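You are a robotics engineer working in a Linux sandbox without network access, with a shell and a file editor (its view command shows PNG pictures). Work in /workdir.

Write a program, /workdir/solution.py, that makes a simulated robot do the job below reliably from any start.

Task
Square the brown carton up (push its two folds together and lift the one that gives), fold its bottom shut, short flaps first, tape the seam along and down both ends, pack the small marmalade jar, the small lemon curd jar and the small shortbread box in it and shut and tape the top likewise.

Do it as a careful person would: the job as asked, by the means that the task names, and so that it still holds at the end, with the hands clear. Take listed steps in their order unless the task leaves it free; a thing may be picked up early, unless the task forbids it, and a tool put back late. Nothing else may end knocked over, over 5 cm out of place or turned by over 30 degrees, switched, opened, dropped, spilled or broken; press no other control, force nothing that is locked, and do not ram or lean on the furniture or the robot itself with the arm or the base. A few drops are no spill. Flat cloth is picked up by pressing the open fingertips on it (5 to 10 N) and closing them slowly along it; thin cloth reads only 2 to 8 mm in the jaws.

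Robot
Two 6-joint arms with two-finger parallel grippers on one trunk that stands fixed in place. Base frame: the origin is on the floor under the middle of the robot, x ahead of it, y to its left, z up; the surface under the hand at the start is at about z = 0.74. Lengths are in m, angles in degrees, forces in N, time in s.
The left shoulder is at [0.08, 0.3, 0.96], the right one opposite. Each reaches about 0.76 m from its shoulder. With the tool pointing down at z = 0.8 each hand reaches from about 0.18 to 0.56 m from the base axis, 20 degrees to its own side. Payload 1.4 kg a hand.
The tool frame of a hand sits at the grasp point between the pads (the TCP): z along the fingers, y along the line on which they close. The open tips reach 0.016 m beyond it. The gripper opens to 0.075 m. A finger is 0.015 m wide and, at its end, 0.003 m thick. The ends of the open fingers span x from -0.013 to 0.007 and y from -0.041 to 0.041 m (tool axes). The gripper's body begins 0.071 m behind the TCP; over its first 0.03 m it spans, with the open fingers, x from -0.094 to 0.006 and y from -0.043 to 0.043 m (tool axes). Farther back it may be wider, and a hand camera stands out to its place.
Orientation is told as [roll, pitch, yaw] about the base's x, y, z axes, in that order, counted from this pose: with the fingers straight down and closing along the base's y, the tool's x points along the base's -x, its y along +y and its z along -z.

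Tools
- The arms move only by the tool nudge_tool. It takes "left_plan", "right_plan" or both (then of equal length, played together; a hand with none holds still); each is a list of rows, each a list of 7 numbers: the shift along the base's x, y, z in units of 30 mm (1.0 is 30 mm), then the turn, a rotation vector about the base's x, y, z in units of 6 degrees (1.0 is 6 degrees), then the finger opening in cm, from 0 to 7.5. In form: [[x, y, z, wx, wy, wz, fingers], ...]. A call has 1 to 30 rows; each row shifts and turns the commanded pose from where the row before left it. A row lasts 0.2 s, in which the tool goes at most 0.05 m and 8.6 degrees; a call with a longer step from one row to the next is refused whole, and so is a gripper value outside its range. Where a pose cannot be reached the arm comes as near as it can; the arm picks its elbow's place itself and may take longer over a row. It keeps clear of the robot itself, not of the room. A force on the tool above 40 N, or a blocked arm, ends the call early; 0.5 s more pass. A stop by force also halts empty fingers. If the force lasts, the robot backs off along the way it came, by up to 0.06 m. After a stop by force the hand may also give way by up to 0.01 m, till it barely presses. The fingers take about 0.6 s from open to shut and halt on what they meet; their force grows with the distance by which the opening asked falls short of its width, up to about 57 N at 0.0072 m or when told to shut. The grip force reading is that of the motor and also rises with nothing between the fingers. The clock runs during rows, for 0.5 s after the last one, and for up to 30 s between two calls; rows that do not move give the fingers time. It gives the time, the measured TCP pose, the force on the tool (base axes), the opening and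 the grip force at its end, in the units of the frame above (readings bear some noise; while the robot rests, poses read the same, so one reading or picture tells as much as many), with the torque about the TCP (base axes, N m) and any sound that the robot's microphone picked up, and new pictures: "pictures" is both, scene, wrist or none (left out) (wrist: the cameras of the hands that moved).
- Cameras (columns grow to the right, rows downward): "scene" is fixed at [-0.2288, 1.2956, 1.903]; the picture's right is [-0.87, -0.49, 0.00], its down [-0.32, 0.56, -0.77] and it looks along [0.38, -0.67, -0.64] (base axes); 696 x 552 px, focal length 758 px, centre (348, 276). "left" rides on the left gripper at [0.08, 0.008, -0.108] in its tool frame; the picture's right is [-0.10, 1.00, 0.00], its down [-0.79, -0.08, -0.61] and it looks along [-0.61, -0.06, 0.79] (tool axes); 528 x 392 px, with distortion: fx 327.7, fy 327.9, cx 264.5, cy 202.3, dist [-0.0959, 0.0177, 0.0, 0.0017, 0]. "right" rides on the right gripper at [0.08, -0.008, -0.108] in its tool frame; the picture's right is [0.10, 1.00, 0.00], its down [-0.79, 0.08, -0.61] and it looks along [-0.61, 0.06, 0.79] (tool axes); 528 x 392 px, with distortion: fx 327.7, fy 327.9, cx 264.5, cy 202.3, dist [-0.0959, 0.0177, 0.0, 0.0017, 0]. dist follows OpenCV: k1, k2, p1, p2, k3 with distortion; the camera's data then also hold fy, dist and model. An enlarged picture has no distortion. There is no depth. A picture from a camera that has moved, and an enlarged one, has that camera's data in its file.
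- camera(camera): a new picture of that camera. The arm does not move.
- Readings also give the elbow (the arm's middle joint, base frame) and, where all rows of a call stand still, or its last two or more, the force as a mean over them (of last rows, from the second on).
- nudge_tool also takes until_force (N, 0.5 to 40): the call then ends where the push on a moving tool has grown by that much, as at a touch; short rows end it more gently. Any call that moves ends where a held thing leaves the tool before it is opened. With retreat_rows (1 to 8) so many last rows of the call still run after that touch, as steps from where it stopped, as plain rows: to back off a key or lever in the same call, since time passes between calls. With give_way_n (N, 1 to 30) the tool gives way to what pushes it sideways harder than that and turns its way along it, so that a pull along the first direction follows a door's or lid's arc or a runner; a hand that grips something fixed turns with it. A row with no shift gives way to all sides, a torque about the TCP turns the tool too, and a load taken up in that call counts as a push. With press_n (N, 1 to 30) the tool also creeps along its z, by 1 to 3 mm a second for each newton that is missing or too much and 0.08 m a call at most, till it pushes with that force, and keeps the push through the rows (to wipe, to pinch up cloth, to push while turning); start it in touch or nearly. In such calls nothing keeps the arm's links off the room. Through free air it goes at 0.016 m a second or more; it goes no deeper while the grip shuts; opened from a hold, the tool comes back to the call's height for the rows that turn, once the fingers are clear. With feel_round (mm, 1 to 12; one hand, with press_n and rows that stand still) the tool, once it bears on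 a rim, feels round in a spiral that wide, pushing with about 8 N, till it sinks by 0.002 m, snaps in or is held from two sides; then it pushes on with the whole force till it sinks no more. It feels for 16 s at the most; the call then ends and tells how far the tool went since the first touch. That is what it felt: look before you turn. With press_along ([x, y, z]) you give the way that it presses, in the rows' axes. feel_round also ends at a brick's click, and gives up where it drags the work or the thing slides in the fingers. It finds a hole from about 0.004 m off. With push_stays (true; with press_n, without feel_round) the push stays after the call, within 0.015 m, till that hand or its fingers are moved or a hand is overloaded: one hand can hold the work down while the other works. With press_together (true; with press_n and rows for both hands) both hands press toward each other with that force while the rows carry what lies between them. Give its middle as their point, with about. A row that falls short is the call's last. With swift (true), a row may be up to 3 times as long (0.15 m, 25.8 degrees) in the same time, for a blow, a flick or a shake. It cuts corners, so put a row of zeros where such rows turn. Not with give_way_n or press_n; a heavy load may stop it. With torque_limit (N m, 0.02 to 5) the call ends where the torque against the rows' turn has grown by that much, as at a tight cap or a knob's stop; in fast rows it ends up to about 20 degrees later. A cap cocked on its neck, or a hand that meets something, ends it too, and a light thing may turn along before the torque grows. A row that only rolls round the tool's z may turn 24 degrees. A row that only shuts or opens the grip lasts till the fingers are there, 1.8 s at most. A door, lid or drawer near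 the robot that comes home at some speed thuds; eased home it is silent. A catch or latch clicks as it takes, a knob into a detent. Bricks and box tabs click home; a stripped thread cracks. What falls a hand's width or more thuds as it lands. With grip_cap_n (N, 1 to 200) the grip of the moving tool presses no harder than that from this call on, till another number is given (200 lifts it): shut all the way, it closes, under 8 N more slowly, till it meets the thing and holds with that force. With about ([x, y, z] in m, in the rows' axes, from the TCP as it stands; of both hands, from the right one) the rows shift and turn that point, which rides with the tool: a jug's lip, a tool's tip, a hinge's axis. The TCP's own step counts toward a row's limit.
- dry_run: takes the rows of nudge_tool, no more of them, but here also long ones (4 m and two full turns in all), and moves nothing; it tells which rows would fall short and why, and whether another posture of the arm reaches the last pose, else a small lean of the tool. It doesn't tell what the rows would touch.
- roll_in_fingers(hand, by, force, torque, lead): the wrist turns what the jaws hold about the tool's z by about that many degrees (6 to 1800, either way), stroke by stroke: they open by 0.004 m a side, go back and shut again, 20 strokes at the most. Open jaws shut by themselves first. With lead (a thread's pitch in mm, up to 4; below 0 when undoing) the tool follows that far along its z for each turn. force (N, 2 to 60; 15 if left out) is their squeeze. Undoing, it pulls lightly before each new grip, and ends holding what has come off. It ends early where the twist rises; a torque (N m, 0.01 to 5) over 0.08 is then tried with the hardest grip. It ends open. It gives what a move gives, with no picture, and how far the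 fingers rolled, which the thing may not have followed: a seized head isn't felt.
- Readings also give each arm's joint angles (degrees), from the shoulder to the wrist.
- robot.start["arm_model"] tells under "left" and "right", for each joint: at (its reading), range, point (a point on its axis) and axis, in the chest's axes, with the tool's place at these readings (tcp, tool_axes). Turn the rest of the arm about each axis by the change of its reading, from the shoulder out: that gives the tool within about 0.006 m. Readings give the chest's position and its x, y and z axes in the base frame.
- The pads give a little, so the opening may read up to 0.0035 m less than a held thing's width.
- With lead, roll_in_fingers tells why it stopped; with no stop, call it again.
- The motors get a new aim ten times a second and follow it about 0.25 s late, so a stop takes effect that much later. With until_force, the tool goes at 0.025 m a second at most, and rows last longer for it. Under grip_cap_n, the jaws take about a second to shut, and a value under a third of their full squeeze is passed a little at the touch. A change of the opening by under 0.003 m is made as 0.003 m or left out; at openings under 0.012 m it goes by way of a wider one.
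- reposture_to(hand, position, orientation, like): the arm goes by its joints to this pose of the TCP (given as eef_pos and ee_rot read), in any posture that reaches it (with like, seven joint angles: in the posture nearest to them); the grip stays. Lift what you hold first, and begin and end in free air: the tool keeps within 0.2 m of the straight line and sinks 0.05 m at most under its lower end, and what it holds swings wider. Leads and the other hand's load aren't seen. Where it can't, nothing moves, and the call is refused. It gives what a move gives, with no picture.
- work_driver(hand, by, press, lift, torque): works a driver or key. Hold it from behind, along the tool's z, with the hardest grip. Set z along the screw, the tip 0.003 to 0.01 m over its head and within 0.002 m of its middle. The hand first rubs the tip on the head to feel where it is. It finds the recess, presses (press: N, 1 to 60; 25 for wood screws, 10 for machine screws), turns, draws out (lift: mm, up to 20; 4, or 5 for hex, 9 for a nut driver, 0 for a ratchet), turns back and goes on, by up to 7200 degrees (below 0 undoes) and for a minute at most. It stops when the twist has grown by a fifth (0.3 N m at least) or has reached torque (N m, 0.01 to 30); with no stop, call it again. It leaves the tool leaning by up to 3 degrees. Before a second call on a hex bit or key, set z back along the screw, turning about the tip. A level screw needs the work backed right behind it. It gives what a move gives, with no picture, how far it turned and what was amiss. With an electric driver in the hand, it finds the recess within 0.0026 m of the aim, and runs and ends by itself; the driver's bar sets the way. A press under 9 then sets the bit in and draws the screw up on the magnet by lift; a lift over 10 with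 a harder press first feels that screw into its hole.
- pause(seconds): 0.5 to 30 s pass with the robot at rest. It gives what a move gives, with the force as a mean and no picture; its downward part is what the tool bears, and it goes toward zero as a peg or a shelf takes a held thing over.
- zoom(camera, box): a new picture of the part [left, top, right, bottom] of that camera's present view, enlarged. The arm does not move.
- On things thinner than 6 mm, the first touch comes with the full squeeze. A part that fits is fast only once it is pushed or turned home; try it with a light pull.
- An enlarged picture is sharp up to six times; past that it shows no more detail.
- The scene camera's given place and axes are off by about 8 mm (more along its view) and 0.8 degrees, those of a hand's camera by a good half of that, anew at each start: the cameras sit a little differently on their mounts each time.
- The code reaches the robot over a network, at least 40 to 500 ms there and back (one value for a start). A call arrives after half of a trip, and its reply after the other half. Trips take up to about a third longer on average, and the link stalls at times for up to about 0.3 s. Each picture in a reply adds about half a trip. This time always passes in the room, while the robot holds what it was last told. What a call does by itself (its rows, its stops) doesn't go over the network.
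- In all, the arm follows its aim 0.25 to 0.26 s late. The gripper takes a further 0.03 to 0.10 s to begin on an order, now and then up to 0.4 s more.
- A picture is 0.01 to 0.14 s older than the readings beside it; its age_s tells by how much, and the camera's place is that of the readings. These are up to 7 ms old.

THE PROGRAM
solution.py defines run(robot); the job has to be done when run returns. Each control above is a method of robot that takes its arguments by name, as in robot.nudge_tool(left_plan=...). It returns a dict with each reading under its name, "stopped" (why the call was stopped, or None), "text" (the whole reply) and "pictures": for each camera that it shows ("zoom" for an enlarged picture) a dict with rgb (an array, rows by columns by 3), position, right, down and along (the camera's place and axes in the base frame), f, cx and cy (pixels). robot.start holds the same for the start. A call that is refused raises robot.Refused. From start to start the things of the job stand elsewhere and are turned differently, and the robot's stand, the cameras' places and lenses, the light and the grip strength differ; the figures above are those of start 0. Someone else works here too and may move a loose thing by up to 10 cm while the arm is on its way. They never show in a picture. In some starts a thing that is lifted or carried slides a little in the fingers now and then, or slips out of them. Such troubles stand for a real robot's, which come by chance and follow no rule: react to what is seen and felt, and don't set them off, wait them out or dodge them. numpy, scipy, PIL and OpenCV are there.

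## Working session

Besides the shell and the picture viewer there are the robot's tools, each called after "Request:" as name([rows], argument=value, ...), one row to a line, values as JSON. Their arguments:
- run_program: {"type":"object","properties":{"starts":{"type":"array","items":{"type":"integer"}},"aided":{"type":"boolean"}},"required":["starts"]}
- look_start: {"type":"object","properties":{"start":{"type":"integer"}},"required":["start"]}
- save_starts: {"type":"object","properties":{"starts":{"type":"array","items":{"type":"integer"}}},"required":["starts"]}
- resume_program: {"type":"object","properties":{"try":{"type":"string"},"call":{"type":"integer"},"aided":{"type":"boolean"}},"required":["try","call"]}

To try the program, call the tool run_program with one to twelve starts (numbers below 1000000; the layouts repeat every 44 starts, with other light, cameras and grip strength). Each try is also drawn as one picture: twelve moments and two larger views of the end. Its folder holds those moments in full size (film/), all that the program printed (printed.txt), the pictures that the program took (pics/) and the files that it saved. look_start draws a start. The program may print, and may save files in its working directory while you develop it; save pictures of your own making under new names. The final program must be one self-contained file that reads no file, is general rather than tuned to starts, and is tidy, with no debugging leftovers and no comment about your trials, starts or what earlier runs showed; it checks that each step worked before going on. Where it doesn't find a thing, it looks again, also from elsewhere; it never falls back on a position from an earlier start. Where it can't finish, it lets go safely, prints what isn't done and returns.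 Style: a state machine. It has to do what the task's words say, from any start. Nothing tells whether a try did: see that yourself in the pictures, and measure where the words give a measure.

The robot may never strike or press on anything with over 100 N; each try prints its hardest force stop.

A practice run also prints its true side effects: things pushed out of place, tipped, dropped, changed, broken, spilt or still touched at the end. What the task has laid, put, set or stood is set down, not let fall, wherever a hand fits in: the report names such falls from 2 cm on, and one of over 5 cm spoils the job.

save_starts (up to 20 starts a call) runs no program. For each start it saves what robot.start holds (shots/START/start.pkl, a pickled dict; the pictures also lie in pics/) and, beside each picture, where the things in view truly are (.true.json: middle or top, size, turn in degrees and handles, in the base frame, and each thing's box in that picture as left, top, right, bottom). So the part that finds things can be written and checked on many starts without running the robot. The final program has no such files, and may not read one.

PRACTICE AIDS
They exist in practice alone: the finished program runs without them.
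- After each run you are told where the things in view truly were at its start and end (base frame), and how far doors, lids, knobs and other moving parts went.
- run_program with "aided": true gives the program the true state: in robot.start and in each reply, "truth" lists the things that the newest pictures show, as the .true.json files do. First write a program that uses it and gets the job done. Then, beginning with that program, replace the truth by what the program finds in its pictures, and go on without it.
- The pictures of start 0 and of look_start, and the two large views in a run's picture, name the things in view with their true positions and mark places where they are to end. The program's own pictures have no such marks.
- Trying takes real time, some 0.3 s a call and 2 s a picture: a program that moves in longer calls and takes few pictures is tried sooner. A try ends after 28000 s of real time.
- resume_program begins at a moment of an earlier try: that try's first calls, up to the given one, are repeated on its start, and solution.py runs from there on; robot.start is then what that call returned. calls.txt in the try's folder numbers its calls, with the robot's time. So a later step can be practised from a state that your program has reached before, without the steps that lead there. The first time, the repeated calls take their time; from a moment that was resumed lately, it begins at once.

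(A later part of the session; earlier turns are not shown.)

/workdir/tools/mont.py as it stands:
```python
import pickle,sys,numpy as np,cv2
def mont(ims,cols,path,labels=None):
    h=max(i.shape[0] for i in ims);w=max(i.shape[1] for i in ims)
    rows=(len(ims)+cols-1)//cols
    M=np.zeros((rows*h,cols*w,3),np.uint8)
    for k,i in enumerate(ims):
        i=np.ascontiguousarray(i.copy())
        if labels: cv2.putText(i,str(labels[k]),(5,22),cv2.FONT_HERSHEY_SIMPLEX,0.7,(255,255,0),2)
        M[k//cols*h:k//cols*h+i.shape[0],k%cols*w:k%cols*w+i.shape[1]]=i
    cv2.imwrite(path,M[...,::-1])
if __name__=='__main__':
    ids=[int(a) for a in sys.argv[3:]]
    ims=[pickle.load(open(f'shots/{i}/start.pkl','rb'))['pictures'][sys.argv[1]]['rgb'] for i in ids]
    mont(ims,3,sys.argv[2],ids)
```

```bash
cd /workdir && ls && wc -l src/*.py exp/*.py tools/*.py
```

```text
L
__pycache__
exp
mk.sh
pics
runs
shots
solution.py
src
start0
tools
view
    9 src/box.py
   83 src/dev.py
    8 src/gun.py
  153 src/kin.py
  172 src/motion.py
   18 exp/c1.py
   30 exp/e1.py
   14 exp/e2.py
   13 exp/e3.py
   26 exp/e4.py
   28 exp/e5.py
   32 exp/e6.py
   39 exp/e7.py
   34 exp/e8.py
   38 exp/e9.py
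   16 exp/f1.py
   47 exp/f2.py
   38 exp/f3.py
   49 exp/f4.py
   31 exp/f5.py
   29 exp/f6.py
   56 tools/ba.py
   58 tools/ba2.py
   21 tools/cam.py
   16 tools/fr.py
   16 tools/kin0.py
    9 tools/kin1.py
   13 tools/m.py
   14 tools/mont.py
   31 tools/ov.py
   30 tools/search1.py
   17 tools/search2.py
   15 tools/search3.py
    9 tools/search4.py
   12 tools/sum.py
   21 tools/t1.py
 1245 total
```

```bash
cd /workdir && cat src/kin.py src/motion.py
```

```text
import math

import cv2
import numpy as np
from scipy.optimize import least_squares
from scipy.spatial.transform import Rotation

# ---------------------------------------------------------------- geometry

EX, EY, EZ = np.eye(3)
DOWN = np.diag([-1.0, 1.0, -1.0])
HANDS = ("left", "right")


def vec(*a):
    return np.array(a, float)


def unit(v):
    return v / np.linalg.norm(v)


def rot(axis, deg):
    return Rotation.from_rotvec(unit(np.asarray(axis, float)) * math.radians(deg)).as_matrix()


def rotvec(R):
    return Rotation.from_matrix(R).as_rotvec(degrees=True)


def from_rotvec(w):
    return Rotation.from_rotvec(w, degrees=True).as_matrix()


def wrap(a, period=360.0):
    return (a + period / 2) % period - period / 2


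def pose(p, R=None):
    T = np.eye(4)
    T[:3, 3] = p
    if R is not None:
        T[:3, :3] = R
    return T


def shifted(T, d):
    return pose(T[:3, 3] + d, T[:3, :3])


def turned(T, point, axis, deg):
    R = rot(axis, deg)
    return pose(point + R @ (T[:3, 3] - point), R @ T[:3, :3])


def apply(T, pts):
    return np.asarray(pts, float) @ T[:3, :3].T + T[:3, 3]


def blend(A, B, t):
    w = rotvec(B[:3, :3] @ A[:3, :3].T)
    return pose(A[:3, 3] + t * (B[:3, 3] - A[:3, 3]), from_rotvec(t * w) @ A[:3, :3])


def apart(A, B):
    """Distance and angle between two poses."""
    return (np.linalg.norm(A[:3, 3] - B[:3, 3]), np.linalg.norm(rotvec(A[:3, :3] @ B[:3, :3].T)))


def aim(fingers, camera_side):
    """Tool axes with z along `fingers` and x as near as can be to `camera_side`."""
    z = unit(np.asarray(fingers, float))
    x = unit(camera_side - z * (z @ camera_side))
    return np.column_stack([x, np.cross(z, x), z])


def downward(yaw=0.0):
    return rot(EZ, yaw) @ DOWN


# ---------------------------------------------------------------- arm kinematics

SIDE = {"left": 1.0, "right": -1.0}
JOINT_RANGE = np.array([[-148, 173], [-88, 118], [2, 175], [-88, 88], [2, 178], [-118, 118]], float)
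UPPER_ARM, FOREARM, WRIST_DROP = 0.264, math.hypot(0.245, 0.06), 0.074
FOREARM_BEND = math.atan2(0.06, 0.245)
WRIST_IN_TOOL = vec(-0.044, 0.0, -0.1664)


def solve_arm(hand, T):
    """Joint angles for a tool pose, with the places of shoulder, elbow and wrist; None if out of reach."""
    R = T[:3, :3]
    wrist = T[:3, 3] + R @ WRIST_IN_TOOL
    foot = vec(0.06, 0.3 * SIDE[hand], 0.96)
    d = wrist - foot
    q1 = math.atan2(d[1], d[0])
    out, across = vec(math.cos(q1), math.sin(q1), 0), vec(-math.sin(q1), math.cos(q1), 0)
    z = R[:, 2]
    sideways = math.asin(max(-1.0, min(1.0, z @ across)))
    pitch = math.atan2(-(z @ out), -z[2])
    r = d @ out - 0.02 + WRIST_DROP * math.sin(pitch)
    h = d[2] + WRIST_DROP * math.cos(pitch)
    c = (r * r + h * h - UPPER_ARM ** 2 - FOREARM ** 2) / (2 * UPPER_ARM * FOREARM)
    if abs(c) > 1:
        return None
    bend = math.acos(c)
    q2 = math.atan2(r, h) - math.atan2(FOREARM * math.sin(bend), UPPER_ARM + FOREARM * math.cos(bend))
    q3 = bend + FOREARM_BEND
    q4 = math.pi + pitch - q2 - q3
    x0 = -out * math.cos(pitch) + EZ * math.sin(pitch)
    roll = math.atan2(np.cross(x0, R[:, 0]) @ z, x0 @ R[:, 0])
    s = SIDE[hand]
    q = np.degrees([-s * q1, q2, q3, q4, math.pi / 2 + s * sideways, -s * roll])
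    shoulder = foot + 0.02 * out
    elbow = shoulder + UPPER_ARM * (out * math.sin(q2) + EZ * math.cos(q2))
    return q, np.array([shoulder, elbow, shoulder + r * out + h * EZ, wrist])


def joint_margin(hand, T):
    """Degrees left to the nearest joint stop in this pose; negative where it cannot be reached."""
    found = solve_arm(hand, T)
    if found is None:
        return -90.0
    q = found[0]
    return float(min((q - JOINT_RANGE[:, 0]).min(), (JOINT_RANGE[:, 1] - q).min(), q[2] - 25))


def read_pose(reply, hand):
    R = Rotation.from_euler("xyz", reply[hand + "_ee_rot"], degrees=True).as_matrix() @ DOWN
    return pose(reply[hand + "_eef_pos"], R)


def arm_frames(hand, q):
    """Tool pose for joint angles, with a point on each joint's axis and that axis."""
    s = SIDE[hand]
    R = rot(EZ, -s * q[0])
    p = vec(0.06, 0.3 * s, 0.96)
    points, axes = [p], [-s * EZ]
    links = ((vec(0.02, 0, 0), EY, q[1]), (vec(0, 0, UPPER_ARM), EY, q[2] - 90), (vec(0.245, 0, 0.06), EY, q[3] - 90),
             (vec(0, 0, -WRIST_DROP), s * EX, q[4] - 90), (np.zeros(3), s * EZ, q[5]))
    for offset, axis, angle in links:
        p = p + R @ offset
        points.append(p)
        axes.append(R @ axis)
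        R = R @ rot(axis, angle)
    R = R @ DOWN
    return pose(p - R @ WRIST_IN_TOOL, R), np.array(points), np.array(axes)


def jacobian(hand, q):
    T, points, axes = arm_frames(hand, q)
    return np.vstack([np.cross(axes, T[:3, 3] - points).T, axes.T])


# ---------------------------------------------------------------- moving the arms

class Trouble(Exception):
    """A step cannot go on as planned."""


TIP = 0.016
JOINT_LAG = vec(0.4, 1.1, 1.0, 1.2, 1.4, 1.0)
JOINT_STIFFNESS = vec(80, 80, 80, 10, 10, 10)


def lean(toward, deg):
    return -EZ * math.cos(math.radians(deg)) + toward * math.sin(math.radians(deg))


def tip(p, R):
    """The tool pose that puts the fingertips at p."""
    return pose(p - R[:, 2] * TIP, R)


def tip_of(T):
    return T[:3, 3] + T[:3, 2] * TIP


class Arm:
    """One arm: where it is wanted, what it was told, and how far each joint must be led against its friction."""

    def __init__(self, hand, reply):
        self.hand = hand
        self.grip = min(7.5, round(reply[hand + "_gripper_width"] * 100, 1))
        self.bias = np.zeros(6)
        self.lag = JOINT_LAG.copy()
        self.push_point = vec(0, 0, TIP)
        self.load, self.load_point = 0.0, np.zeros(3)
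        self.forget(read_pose(reply, hand))

    def forget(self, T):
        self.goal, self.told = T, T
        self.q = self.joints(T)
        self.way = np.zeros(6)
        self.trim = np.zeros(6)
        self.run = np.zeros(6)
        self.push = np.zeros(3)

    def joints(self, T):
        found = solve_arm(self.hand, T)
        if found is None:
            raise Trouble(f"the {self.hand} hand cannot reach {np.round(T[:3, 3], 3)}")
        return found[0]

    def order(self):
        R, weight = self.goal[:3, :3], self.load * EZ
        wrench = np.r_[self.push + weight, np.cross(R @ self.push_point, self.push) + np.cross(R @ self.load_point, weight)]
        give = np.degrees(jacobian(self.hand, self.q).T @ wrench / JOINT_STIFFNESS)
        q = self.q + self.bias + self.way * self.lag + self.trim + give
        return arm_frames(self.hand, np.clip(q, JOINT_RANGE[:, 0] + 0.5, JOINT_RANGE[:, 1] - 0.5))[0]

    def head_for(self, T, push):
        """The order that brings the arm one step on, to T, pushing there with the given force."""
        q = self.joints(T)
        dq = q - self.q
        self.run = np.where(self.run * dq >= 0, self.run + dq, dq)
        flips = (np.abs(self.run) > 0.15) & (np.sign(self.run) != self.way)
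        self.way = np.where(flips, np.sign(self.run), self.way)
        self.trim[flips] = 0
        self.q, self.goal, self.push = q, T, push
        return self.order()

    def learn(self, T):
        """Take in how a move through free air ended."""
        short = np.clip(self.q - self.joints(T), -2, 2)
        went = np.abs(self.run) > 2.0
        self.bias += np.where(went, 0.35 * short, 0)
        self.lag = np.clip(self.lag + np.where(went, 0.25 * short * self.way, 0), 0.5 * JOINT_LAG, 1.8 * JOINT_LAG)

    def correct(self, T):
        """The order that takes up what is left between T and the goal."""
        short = self.q - self.joints(T)
        off = np.abs(short) > 0.12
        back = off & (np.sign(short) != self.way)
        self.trim = np.where(back, 0, self.trim + np.where(off, short, 0))
        self.way = np.where(back, np.sign(short), self.way)
        self.run = np.where(back, 0, self.run)
        return self.order()


class Mover:
    """Both arms, moved along paths of tool poses in the base frame."""

    def __init__(self, robot):
        self.robot = robot
        self.last = robot.start
        self.arms = {h: Arm(h, robot.start) for h in HANDS}

    def take(self, reply):
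        self.last = reply
        return reply

    def at(self, hand):
        return read_pose(self.last, hand)

    def goal(self, hand):
        return self.arms[hand].goal

    def width(self, hand):
        return self.last[hand + "_gripper_width"]

    def miss(self, hand):
        """How far the fingertips are from where they were sent."""
        return tip_of(self.at(hand)) - tip_of(self.goal(hand))

    def send(self, orders, **options):
        """Play lists of orders, one for each hand; False if a call was cut short."""
        hands = list(orders)
        rows, told = {h: [] for h in hands}, {h: [self.arms[h].told] for h in hands}
        for ends in zip(*orders.values()):
            starts = [told[h][-1] for h in hands]
            gaps = np.array([apart(A, B) for A, B in zip(starts, ends)])
            n = max(1, math.ceil((gaps / (0.048, 8.3)).max()))
            for h, A, B in zip(hands, starts, ends):
                step = [*((B[:3, 3] - A[:3, 3]) / 0.03 / n), *(rotvec(B[:3, :3] @ A[:3, :3].T) / 6 / n), self.arms[h].grip]
                rows[h] += [[float(x) for x in step]] * n
                told[h] += [blend(A, B, (i + 1) / n) for i in range(n)]
        total = len(rows[hands[0]])
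        size = math.ceil(total / math.ceil(total / 30))
        for a in range(0, total, size):
            reply = self.take(self.robot.nudge_tool(**{h + "_plan": rows[h][a:a + size] for h in hands}, **options))
            if reply["stopped"] or "out of reach" in reply["text"]:
                for h in hands:
                    self.arms[h].forget(self.at(h))
                return False
            for h in hands:
                self.arms[h].told = told[h][min(total, a + size)]
        return True

    def go(self, paths, step=0.03, deg=5.5, grip=None, rest=0, free=False, **options):
        """Move hands in step through their lists of stations: poses, or pairs of a pose and a force to push with."""
        paths = {h: [s if isinstance(s, tuple) else (s, np.zeros(3)) for s in (p if isinstance(p, list) else [p])]
                 for h, p in paths.items()}
        steps = {h: [(self.goal(h), self.arms[h].push)] for h in paths}
        for i in range(max(map(len, paths.values()))):
            legs = {h: (*steps[h][-1], *p[min(i, len(p) - 1)]) for h, p in paths.items()}
            sizes = np.array([(*apart(A, B), np.linalg.norm(g - f)) for A, f, B, g in legs.values()])
            n = max(1, math.ceil((sizes / (step, deg, 3.0)).max() - 1e-6))
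            for h, (A, f, B, g) in legs.items():
                steps[h] += [(blend(A, B, t), f + t * (g - f)) for t in np.arange(1, n + 1) / n]
        for h in paths:
            for T, _ in steps[h]:
                self.arms[h].joints(T)
            if grip is not None:
                self.arms[h].grip = grip
        orders = {h: [self.arms[h].head_for(*s) for s in p[1:] + p[-1:] * rest] for h, p in steps.items()}
        done = self.send(orders, **options)
        if done and free:
            for h in paths:
                self.arms[h].learn(self.at(h))
        return done

    def settle(self, hands, within=0.002, tries=3):
        """Take up the last millimetres of a move in free air."""
        for _ in range(tries):
            off = [h for h in hands if np.linalg.norm(self.miss(h)) > within or apart(self.at(h), self.goal(h))[1] > 1.2]
            if not off:
                return
            self.send({h: [self.arms[h].correct(self.at(h))] for h in off})

    def fingers(self, hand, opening, **options):
        self.arms[hand].grip = opening
        self.send({hand: [self.arms[hand].told] * 3}, **options)
        return self.width(hand)
```

```bash
cd /workdir && cat src/dev.py src/gun.py src/box.py exp/f4.py exp/e9.py mk.sh
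```

```text
# ---- dev only
import json, pickle, faulthandler, time
faulthandler.dump_traceback_later(1500, exit=True)
np.set_printoptions(precision=4, suppress=True, linewidth=200)
_t0 = time.time()
_log = open("log.txt", "w")
def log(*a):
    _log.write(" ".join(str(x) for x in a) + "\n"); _log.flush()
def save(name, obj):
    pickle.dump(obj, open(name + ".pkl", "wb"))
def mm(v): return np.round(np.asarray(v) * 1000).astype(int)

class DevMixin:
    truth = None
    def take(self, r):
        if self.truth is None: self.truth = {}
        if "left_eef_pos" in r: self.last = r
        if "truth" in r:
            self.seen = r["truth"] or []
            for t in self.seen:
                self.truth[t["name"].replace("brown ", "").replace("small ", "")] = t
        if "left_eef_pos" in r:
            extra = [l for l in r["text"].split("\n") if not l.startswith(("left_", "right_", "clock", "chest", "left joints", "right joints", "stops so far"))]
            if extra or r["stopped"]: log("   >>", r["clock"], r["stopped"], extra)
        return r

    def show(self, tag, hands=HANDS):
        r = self.last
        for h in hands:
            T = self.at(h)
            log(f"{tag} {r['clock']}/{time.time()-_t0:.0f} {h[0]} tip={mm(tip_of(T))} e={mm(self.miss(h))} de={np.round(rotvec(T[:3,:3]@self.goal(h)[:3,:3].T)).astype(int)} F={np.round(r[h+'_ft_force']).astype(int)} w={r[h+'_gripper_width']*1000:.1f}")

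    def angles(self, gun=False):
        ab = lambda n: "".join(x[0] for x in n.split()[2:])
        T = sorted(getattr(self, "seen", []), key=lambda t: t["name"])
        log("   truth:", " ".join(f"{ab(t['name'])[:2]}={t['now']:.0f}" for t in T if "now" in t),
              " ".join(f"| {t['name'][-6:]} {mm(t.get('centre', t.get('top')))} y{t.get('yaw')} t{t.get('tilt')}" for t in T
                       if t["name"] == "brown carton" or gun and "gun" in t["name"] or "tape" in t["name"] and "gun" not in t["name"]))

    def pic(self, cam, box=None):
        r = self.robot.zoom(camera=cam, box=[int(b) for b in box]) if box is not None else self.robot.camera(camera=cam)
        self.take(r)
        c = next(iter(r["pictures"].values()))
        if cam == "scene" and box is None: self.scene_cam = c
        return c

    def zoom_at(self, p, size):
        c = getattr(self, "scene_cam", None) or self.robot.start["pictures"].get("scene") or self.pic("scene")
        d = np.asarray(p) - c["position"]
        z = d @ c["along"]
        u, v = c["cx"] + c["f"] * (d @ c["right"]) / z, c["cy"] + c["f"] * (d @ c["down"]) / z
        w = min(c["f"] * size / z / 2, 347)
        u = min(max(u, w), 696 - w); hh = w * 552 / 696; v = min(max(v, hh), 552 - hh)
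        return self.pic("scene", [u - w, v - hh, u + w, v + hh])

class Counted:
    def __init__(self, robot):
        self._r, self.calls, self.start, self.Refused = robot, 0, robot.start, robot.Refused
    def __getattr__(self, name):
        f = getattr(self._r, name)
        def g(**kw):
            self.calls += 1
            return f(**kw)
        return g

class Dev(DevMixin, Mover):
    def __init__(self, robot, resume=None):
        Mover.__init__(self, Counted(robot)); self.k = {}
        if resume:
            import glob
            s = pickle.load(open(sorted(glob.glob(f"/workdir/runs/{resume[0]}*/mark_{resume[1]}.pkl"))[-1], "rb"))
            for h in HANDS: self.arms[h].__dict__.update(s["arms"][h])
            self.robot.calls, self.truth, self.k, self.scene_cam = s["calls"], s["truth"], s["k"], s["scene"]
        self.take(robot.start)
    def mark(self, name):
        self.take(self.robot.pause(seconds=0.5))
        c = getattr(self, "scene_cam", None) or self.robot.start["pictures"].get("scene")
        save("mark_" + name, dict(arms={h: dict(a.__dict__) for h, a in self.arms.items()}, calls=self.robot.calls, truth=self.truth, k=self.k,
                                  scene={k: v for k, v in c.items() if k != "rgb"}))
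        log("MARK", name, "call", self.robot.calls)
    def mv(self, left=None, right=None, **kw):
        return self.go({h: p for h, p in (("left", left), ("right", right)) if p is not None}, **kw)

ROLLER = vec(0.1415, -0.0505, 0.0)
def gun_pose(c, t, p):
    x = lean(-t, p); z = np.cross(EZ, t)
    R = np.column_stack([x, np.cross(z, x), z]); return pose(c - R @ ROLLER, R)
def grasp(sig, rev, gx):
    return pose(vec(gx, -.016, 0), aim(lean(EX, sig), EX if rev else -EX))
inv = np.linalg.inv
AWAY=pose(vec(.12,.58,.96),downward(75))
def swing(H,n,r,phi,off):
    a=math.radians(phi); return H+r*(math.sin(a)*n+math.cos(a)*EZ)+off*(math.sin(a)*EZ-math.cos(a)*n)
def pinch_R(w,psi,lam=40):
    u=np.cross(w,EZ); return rot(u,psi)@aim(lean(-u,lam),u)
def stand_at(X,w,a,dz,psi,du=0.03):
    u=np.cross(w,EZ); a=math.radians(a)
    H=X+u*du-w*.072+w*(.144*math.cos(a)-.162*math.sin(a))+EZ*(.144*math.sin(a)+.162*math.cos(a)+dz)
    return pose(H-lean(w,psi)*.045,pinch_R(w,psi))
def run(robot):
    (fold if abs(robot.start['right_gripper_width']-.0218)>.004 else gun)(robot)
AWAY=pose(vec(.12,.58,.96),downward(75))
def swing(H,n,r,phi,off):
    a=math.radians(phi); return H+r*(math.sin(a)*n+math.cos(a)*EZ)+off*(math.sin(a)*EZ-math.cos(a)*n)
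def pinch_R(w,psi,lam=40):
    u=np.cross(w,EZ); return rot(u,psi)@aim(lean(-u,lam),u)
def stand_at(X,w,a,dz,psi,du=0.03):
    u=np.cross(w,EZ); a=math.radians(a)
    H=X+u*du-w*.072+w*(.144*math.cos(a)-.162*math.sin(a))+EZ*(.144*math.sin(a)+.162*math.cos(a)+dz)
    return pose(H-lean(w,psi)*.045,pinch_R(w,psi))
def short_at(h,M,u,zh,phi,out=0,r=.055,dw=-.015):
    s=SIDE[h]; w=np.cross(EZ,u); lam=np.interp(phi,(0,90,150),(40,25,8))
    return tip(swing(M-s*u*.1+w*dw+EZ*zh,s*u,r,phi,.006+out),rot(u,18)@aim(lean(s*u,lam),-w))
def fold(robot):
    d=Dev(robot,('020','tube')); r=['right']
    c=d.truth['carton']; u=rot(EZ,c['yaw'])@EX; w=np.cross(EZ,u); C=vec(c['centre'][0],c['centre'][1],0.74)
    P=pose(C+u*0.05-w*0.09+EZ*0.152,pinch_R(w,68))
    d.mv(right=[shifted(P,-w*0.04+EZ*0.07),shifted(P,-w*0.05+EZ*0.01)],grip=6,free=True); d.settle(r,0.003,1)
    d.mv(right=P,step=0.015); d.fingers('right',0); d.show('pinch',r); d.pic('scene'); d.angles()
    u2=rot(EZ,-70)@EX; w2=np.cross(EZ,u2); X=vec(.37,-.05,.74)
    d.mv(right=[shifted(P,EZ*0.04),pose(P[:3,3]+EZ*0.10,pinch_R(w,42)),stand_at(X,w2,28,.02,22)],step=0.02)
    d.mv(right=[stand_at(X,w2,*s) for s in ((26,0,20),(17,0,13),(8,0,6),(0,0,0))],step=0.012); d.settle(r,.003,1); d.show('down',r); d.pic('scene'); d.angles()
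    d.mv(right=(d.goal('right'),-EZ*4)); d.mark('held')
    T=d.truth; b=T['carton back bottom flap']; u=rot(EZ,T['carton']['yaw'])@EX; w=np.cross(EZ,u); M=vec(*b['pivot'])-w*.07; M[2]=.74; log('M',mm(M),b)
    L=lambda *a,**k: short_at('left',M,u,.158,*a,**k)
    d.mv(left=[shifted(L(0,.07),EZ*.04),L(0,.05)],grip=0,free=True); d.settle(['left'],.003,1)
    for seq in ((0,),(15,30),(45,60,75,90),(105,120,135),(150,)):
        d.mv(left=[L(a) for a in seq],step=0.01); d.show(seq[-1]); d.zoom_at(M+EZ*.15,.4); d.angles()
    d.mv(left=[L(a) for a in (130,115,100,85,70)]+[shifted(L(70),EZ*.07)],step=0.012); d.pic('left'); d.angles()
    d.k.update(M=M,u=u); d.mark('left')
def gun(robot):
    d=Dev(robot,('023','gun')); r=['right']; V=d.k['V']; a=d.arms['right']
    a.load=4.5; a.load_point=apply(inv(V),vec(-.02,0,0)); a.push_point=apply(inv(V),ROLLER)
    t=rot(EZ,175)@EX; c=vec(.43,.102,.763)
    P=lambda s,z,p: gun_pose(c+t*s+EZ*z,t,p)@V
    def look(tag,s):
        d.show(tag,r); log('   roller',mm(apply(d.at('right')@inv(V),ROLLER)-c), d.last['right_wrist_torque']); d.zoom_at(c+t*s+EZ*.03,.28); d.angles(1)
    d.mv(left=AWAY); d.mv(right=[P(0,.06,20),P(0,.02,20)]); d.settle(r)
    d.mv(right=[P(0,0,20),(P(0,0,20),-EZ*16)],step=0.006,rest=3); look('press',0)
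    d.mv(right=[(P(.08,0,20),-EZ*16)],step=0.008); look('8cm',.03)
    d.mv(right=[P(.08,0,20),P(.09,0.04,20)],step=0.008); look('lift',.03)
    t=rot(EZ,85)@EX; c=vec(.495,-.10,.765)
    d.mv(right=[P(0,.05,0),P(0,.02,-20)]); d.settle(r)
    d.mv(right=[P(0,0,-20),(P(0,0,-20),-EZ*14)],step=0.006,rest=3); look('press',0)
    d.mv(right=[(P(.05,0,0),-EZ*14),(P(.1,0,30),-EZ*14)],step=0.008); look('8cm',.03)
    d.mv(right=[P(.1,0,30),P(.11,0.04,30)],step=0.008); look('lift',.03)
    for t_ in d.seen:
        if 'tape' in t_['name']: log(t_)
def run(robot):
    d=Dev(robot)
    c=d.truth['carton']; u=rot(EZ,c['yaw'])@EX; w=np.cross(EZ,u); C=vec(c['centre'][0],c['centre'][1],0.74)
    LF=C-0.1*u; H=C+0.1*u
    RL=aim(lean(u,48),-w); RR=aim(lean(-u,35),-w)
    L0=tip(LF-0.012*u+EZ*0.02,RL); R0=tip(H+0.16*u+EZ*0.02,RR)
    d.mv(left=[shifted(L0,EZ*0.1),L0],right=[shifted(R0,EZ*0.1),R0],grip=0,free=True)
    d.settle(HANDS,0.003,1)
    d.mv(left=shifted(L0,-EZ*0.028),right=shifted(R0,-EZ*0.028),step=0.008); d.show('touch')
    z={h:tip_of(d.at(h))[2] for h in HANDS}
    L2=tip(LF-0.012*u+EZ*(z['left']-0.74),RL)
    ang=lambda: d.truth['carton left wall']['now']
    R1=tip(H+0.16*u+EZ*(z['right']-0.74+0.005),RR)
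    d.mv(left=(L2,-EZ*8),right=R1,step=0.01); d.show('set')
    d.mv(right=shifted(R1,-u*0.036),step=0.006); d.show('in')
    s=(tip_of(d.at('right'))-tip_of(R1))@u
    R2=shifted(R1,u*(s+0.006)-EZ*0.002)
    d.mv(right=R2,grip=0.8,rest=3); d.mv(right=(R2,-EZ*4)); d.show('down')
    d.mv(left=(L2,u*3-EZ*8),right=(shifted(R2,-u*0.004),-u*9-EZ*2)); d.show('F9')
    R2=shifted(R2,u*((tip_of(d.at('right'))-tip_of(R2))@u+0.002))
    def arc(th,F,r=0.14):
        b=u*r*math.cos(math.radians(th))+EZ*r*math.sin(math.radians(th))
        return shifted(R2,b-u*0.14-EZ*0.005),-unit(b+0.2*u)*F
    F=25
    d.mv(left=(L2,u*(F-4)-EZ*8),right=(R2,-u*F-EZ*2)); d.show(f'F{F}'); pass
    d.mv(right=arc(12,F),step=0.006); d.show('lift'); d.pic('right'); d.angles()
    if ang()<5: return
    d.mv(left=[(L2,u*10-EZ*8),(L2,u*6-EZ*8)],right=[arc(20,14),arc(30,9)],step=0.008); 
    d.mv(left=(L2,u*3-EZ*8),right=[arc(40,7),arc(50,6),arc(60,6)],step=0.012); 
    dn=lambda th,F: (arc(th,0)[0],-EZ*F)
    d.mv(right=[arc(70,6),arc(80,6),dn(88,6)],step=0.012); d.show('88'); d.pic('right'); d.angles()
    d.k.update(u=u,w=w,R2=R2,L2=L2,C=C); d.mark('sq')
    d.mv(left=[shifted(L2,-u*0.02+EZ*0.02),shifted(L2,-u*0.12+EZ*0.15)]); d.show('away'); d.zoom_at(C,0.5); d.angles()
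    for th in (105,120,135):
        d.mv(right=[dn(th-7,6),dn(th,6)],step=0.012); d.show(th); d.zoom_at(C,0.5); d.angles()
    d.mv(right=[dn(125,3),dn(115,2),dn(105,0),shifted(dn(95,0)[0],EZ*0.005),shifted(dn(80,0)[0],EZ*0.05)],step=0.012); d.show('back'); d.zoom_at(C,0.5); d.angles()
    d.mv(left=pose(vec(.28,.3,.96),DOWN),right=pose(vec(.28,-.3,.96),DOWN)); d.zoom_at(C,0.5); d.angles()
    d.mark('tube')
#!/bin/bash
cat src/kin.py src/motion.py src/dev.py src/gun.py src/box.py "$@" > solution.py; python3 -m py_compile solution.py; grep -n "while " solution.py; date
```

```bash
cd /workdir && cat tools/ba2.py tools/ov.py tools/m.py exp/c1.py; ls runs | tail -20; cat shots/17/*scene*.true.json | head -c 5000
```

```text
import sys,pickle,time; sys.path.insert(0,'/workdir/src')
from kin import *
np.set_printoptions(precision=2,suppress=True,linewidth=180)
inv=np.linalg.inv
def tw(p): return pose(p[:3],from_rotvec(p[3:6]))
def gravity(h,q):
    T,P,A=arm_frames(h,q); ms=[(1.0,(P[1]+P[2])/2,2),(.9,(P[2]+P[3])/2,3),(.4,P[3],3),(.4,(P[3]+P[4])/2,4),(.35,P[4],5),(.7,apply(T,vec(-.035,0,-.085)),6)]
    t=np.zeros(6)
    for m,c,n in ms:
        t[:n]+=(np.cross(c-P[:n],-9.81*m*EZ)*A[:n]).sum(1)
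    return t
def triang(C,vi,ti,x):
    r=np.einsum('nij,nj->ni',C[vi,:3,:3],np.c_[x,np.ones(len(x))]); r/=np.linalg.norm(r,axis=1,keepdims=True)
    n=ti.max()+1; A=np.zeros((n,3,3)); b=np.zeros((n,3)); Q=np.eye(3)-r[:,:,None]*r[:,None]
    np.add.at(A,ti,Q+1e-5*np.eye(3)); np.add.at(b,ti,np.einsum('nij,nj->ni',Q,C[vi,:3,3])+1e-5*(C[vi,:3,3]+r))
    return np.linalg.solve(A,b[...,None])[...,0]
def solve(cams,sig,vi,ti,x,f,th=None,scales=(30,15,8,4,3,2,1.5,1,1,1,1,1),mean=None):
    th=np.zeros(len(sig)) if th is None else th.copy(); mean=np.zeros(len(sig)) if mean is None else mean
    for it,sc in enumerate(scales):
        C=cams(th); D=np.zeros((len(C),6,len(sig)))
        for k in range(len(sig)):
            e=th.copy(); e[k]+=sig[k]*1e-3; C2=cams(e)
            D[:,:3,k]=(C2[:,:3,3]-C[:,:3,3])/(sig[k]*1e-3); S=C2[:,:3,:3]@C[:,:3,:3].transpose(0,2,1)
            D[:,3:,k]=np.c_[S[:,2,1],S[:,0,2],S[:,1,0]]/(sig[k]*1e-3)
        if it<6: X=triang(C,vi,ti,x)
        for inner in range(2):
            R=C[vi,:3,:3]; dd=X[ti]-C[vi,:3,3]; p=np.einsum('nji,nj->ni',R,dd); z=np.maximum(p[:,2],.05)
            r=(p[:,:2]/z[:,None]-x)*f[vi,None]; J=np.zeros((len(r),2,3)); J[:,0,0]=J[:,1,1]=1/z; J[:,:,2]=-p[:,:2]/z[:,None]**2
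            JX=J@R.transpose(0,2,1)*f[vi,None,None]; e=np.linalg.norm(r,axis=1); w=(p[:,2]>.05)/(1+(e/sc)**2)/sc**2
            n=len(X); A=np.zeros((n,3,3)); g=np.zeros((n,3)); np.add.at(A,ti,w[:,None,None]*JX.transpose(0,2,1)@JX); np.add.at(g,ti,w[:,None]*np.einsum('nij,ni->nj',JX,r)); Ai=inv(A+np.eye(3)*10)
            if inner==0: X=X-np.einsum('nij,nj->ni',Ai,g); continue
            Jc=np.concatenate([-JX,np.cross(JX,dd[:,None,:])],2)@D[vi]
            B=np.zeros((n,3,len(sig))); np.add.at(B,ti,w[:,None,None]*JX.transpose(0,2,1)@Jc)
            Jw=(Jc*np.sqrt(w)[:,None,None]).reshape(-1,len(sig)); AB=Ai@B
            H=Jw.T@Jw-B.reshape(-1,len(sig)).T@AB.reshape(-1,len(sig))+np.diag(sig**-2.); G=Jw.T@(r*np.sqrt(w)[:,None]).ravel()-np.einsum('nik,ni->k',AB,g)+(th-mean)/sig**2
            s=-np.linalg.solve(H,G); th=th+s; X=X-np.einsum('nij,nj->ni',Ai,g+B@s)
    return th,X,e,np.sqrt(np.diag(inv(H)))
def model(V,feats):
    for v in V:
        if v['h']!='scene': v['M']=inv(v['T'])@v['C']; v['tau']=gravity(v['h'],v['q']); v['F']=np.array([np.ones(6)]+[f(v) for f in feats])
    n=6*(2+len(feats))
    def cams(th):
        out=[]; S=tw(th[-6:])
        for v in V:
            if v['h']=='scene': out.append(pose(v['C'][:3,3]+S[:3,3],S[:3,:3]@v['C'][:3,:3])); continue
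            p=th[:n] if v['h']=='left' else th[n:2*n]
            out.append(arm_frames(v['h'],v['q']+(p[6:].reshape(-1,6)*v['F']).sum(0))[0]@v['M']@tw(p[:6]))
        return np.array(out)
    one=np.r_[[.003]*3,[.4]*3,[2.]*6,[1.]*6*len(feats)]
    return cams,np.r_[one,one,[.008]*3,[.7]*3],n
if __name__=='__main__':
  for run in sys.argv[1:]:
    V,vi,ti,x=pickle.load(open(f'/tmp/{run}.trk','rb')); f=np.array([v['f'] for v in V]); th=None
    for name,feats in (('offs',[]),('+flex',[lambda v:v['tau']]),('+lash',[lambda v:v['tau'],lambda v:np.tanh(v['tau']/.05)]),('+way',[lambda v:v['tau'],lambda v:np.tanh(v['tau']/.05),lambda v:v['way']])):
        t=time.time(); cams,sig,n=model(V,feats); th,X,e,sd=solve(cams,sig,vi,ti,x,f)
        print(run,name,'median',np.median(e).round(2),'p80',np.percentile(e,80).round(2),round(time.time()-t))
        for k in (0,1):
            p=th[k*n:k*n+n].reshape(-1,6).copy(); p[0,:3]*=1000; print('  ',' | '.join(str(r) for r in p))
import sys; sys.path.insert(0,'/workdir/src'); sys.path.insert(0,'/workdir/tools')
from kin import *
import json,glob
def load(f):
    c=json.load(open(f[:-4]+'.json')); c['rgb']=cv2.imread(f)[...,::-1].copy(); return c
def project(c,P):
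    d=np.asarray(P,float)-c['position']; z=d@c['along']; x=d@c['right']/z; y=d@c['down']/z
    if 'dist' in c:
        k1,k2,p1,p2,k3=c['dist']; r=x*x+y*y; g=1+k1*r+k2*r*r
        x,y=x*g+2*p1*x*y+p2*(r+2*x*x),y*g+p1*(r+2*y*y)+2*p2*x*y
    return np.stack([c['cx']+c['f']*x,c['cy']+c.get('fy',c['f'])*y],-1),z
def line(im,c,a,b,col,s=1):
    P=np.linspace(a,b,20); p,z=project(c,P); p=p[(z>.02)&(np.abs(p-300).max(1)<500)]
    if len(p)>1: cv2.polylines(im,[np.int32((p*s+(s-1)/2)*16)],False,col,1,cv2.LINE_AA,4)
def standing(front,yaw,lw,up=(0,0,0,0),gap=.003):
    u=rot(EZ,yaw)@EX; w=np.cross(EZ,u); s=rot(EZ,yaw+lw)@EX; n=np.cross(s,EZ); F=np.array(front)+w*.002; E=[]
    for (m,a,out,half,hz),phi in zip(((F,u,-w,.1,.0455),(F+s*.14,u,w,.1,.0455),(F+s*.07-u*.1,s,-n,.07,.0415),(F+s*.07+u*.1,s,n,.07,.0415)),up):
        o=m+out*.004; E+=[[o+a*half*i+EZ*hz*j for i,j in ((-1,-1),(1,-1),(1,1),(-1,1))]]
        for sg,ph in ((1,phi),(-1,0)):
            d=sg*EZ*math.cos(math.radians(ph))-out*math.sin(math.radians(ph)); nn=out*math.cos(math.radians(ph))+sg*EZ*math.sin(math.radians(ph)); h=m+out*.002+sg*EZ*hz+nn*.002
            E+=[[h+a*(half-gap)*i+d*.071*j for i,j in ((-1,0),(1,0),(1,1),(-1,1))]]
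    return E
def draw(f,E,s=1.3):
    c=load(f); im=cv2.resize(c['rgb'],None,fx=s,fy=s)
    for Q in E:
        for i in range(4): line(im,c,Q[i],Q[(i+1)%4],(0,255,255),s)
    return im
if __name__=='__main__':
    a=draw('/workdir/runs/028_start17/pics/058_left.png',standing((.304,-.074,.857),-71,89,(0,1,2,0)))
    b=draw('/workdir/runs/030_start17/pics/066_left.png',standing((.305,-.055,.856),-66,78,(0,-2,1,2)))
    cv2.imwrite('/workdir/view/m.png',np.hstack([a,b])[...,::-1])
#!/usr/bin/env python3
# usage: m.py run cols scale pattern...   -> view/m.png
import sys,glob,cv2,os
sys.path.insert(0,'/workdir/tools')
from mont import mont
run=sys.argv[1]
d=sorted(glob.glob(f'/workdir/runs/{run}*'))[-1] if run!='last' else sorted(glob.glob('/workdir/runs/*'),key=os.path.getmtime)[-1]
cols=int(sys.argv[2]);sc=float(sys.argv[3])
fs=[]
for p in sys.argv[4:]:
    fs+=sorted(glob.glob(f'{d}/{p}.png' if '/' in p else f'{d}/pics/{p}.png'))
ims=[cv2.resize(cv2.imread(f)[...,::-1],None,fx=sc,fy=sc,interpolation=cv2.INTER_AREA if sc<1 else cv2.INTER_CUBIC) for f in fs]
mont(ims,cols,'/workdir/view/m.png',[os.path.basename(f)[:-4] for f in fs]);print(d,len(fs))
def cal_poses(h,n,seed):
    g=np.random.default_rng(seed); out=[]; s=SIDE[h]
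    for _ in range(5000):
        p=vec(g.uniform(.27,.40),s*g.uniform(.13,.36),g.uniform(.88,1.0))
        R=rot(EZ,-s*g.uniform(-20,50))@rot(EY,-g.uniform(-15,40))@rot(EX,g.uniform(-40,40))@downward(g.uniform(-60,60)*(1.6 if len(out)%4==3 else 1))
        T=pose(p,R); cam=apply(T,vec(.085,0,-.125)); wr=apply(T,WRIST_IN_TOOL)
        if joint_margin(h,T)>12 and cam[0]>.17 and cam[2]>.95 and s*cam[1]>.07 and s*wr[1]>.12: out.append(T)
        if len(out)==n: break
    return out
def run(robot):
    d=Dev(robot); n=26; P={h:cal_poses(h,n,i) for i,h in enumerate(HANDS)}; data=[]
    for i in range(n):
        try: d.go({h:P[h][i] for h in HANDS},step=.045,deg=8,rest=2,free=True,pictures='wrist')
        except Trouble as e: log(i,e); continue
        data.append({k:v for k,v in d.last.items() if k!='text'}); data[-1]['way']={h:d.arms[h].way.copy() for h in HANDS}
    d.mv(left=AWAY,right=pose(vec(.12,-.58,.96),downward(-75)),step=.045,deg=8)
    sc=[d.pic('scene'),d.zoom_at(vec(.45,0,.74),.7),d.zoom_at(vec(.7,.1,.85),.6)]
    save('cal',dict(data=data,scene=sc,truth=d.truth,start={k:v for k,v in robot.start.items() if k!='text'}))
014_start17
015_start17
016_start17
017_start17
018_start17
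019_start17
020_start17
021_start17
022_start17
023_start17
024_start17
025_start17
026_start17
027_start17
028_start17
029_start17
030_start17
031_start17
031_start25
031_start3cat: 'shots/17/*scene*.true.json': No such file or directory
```

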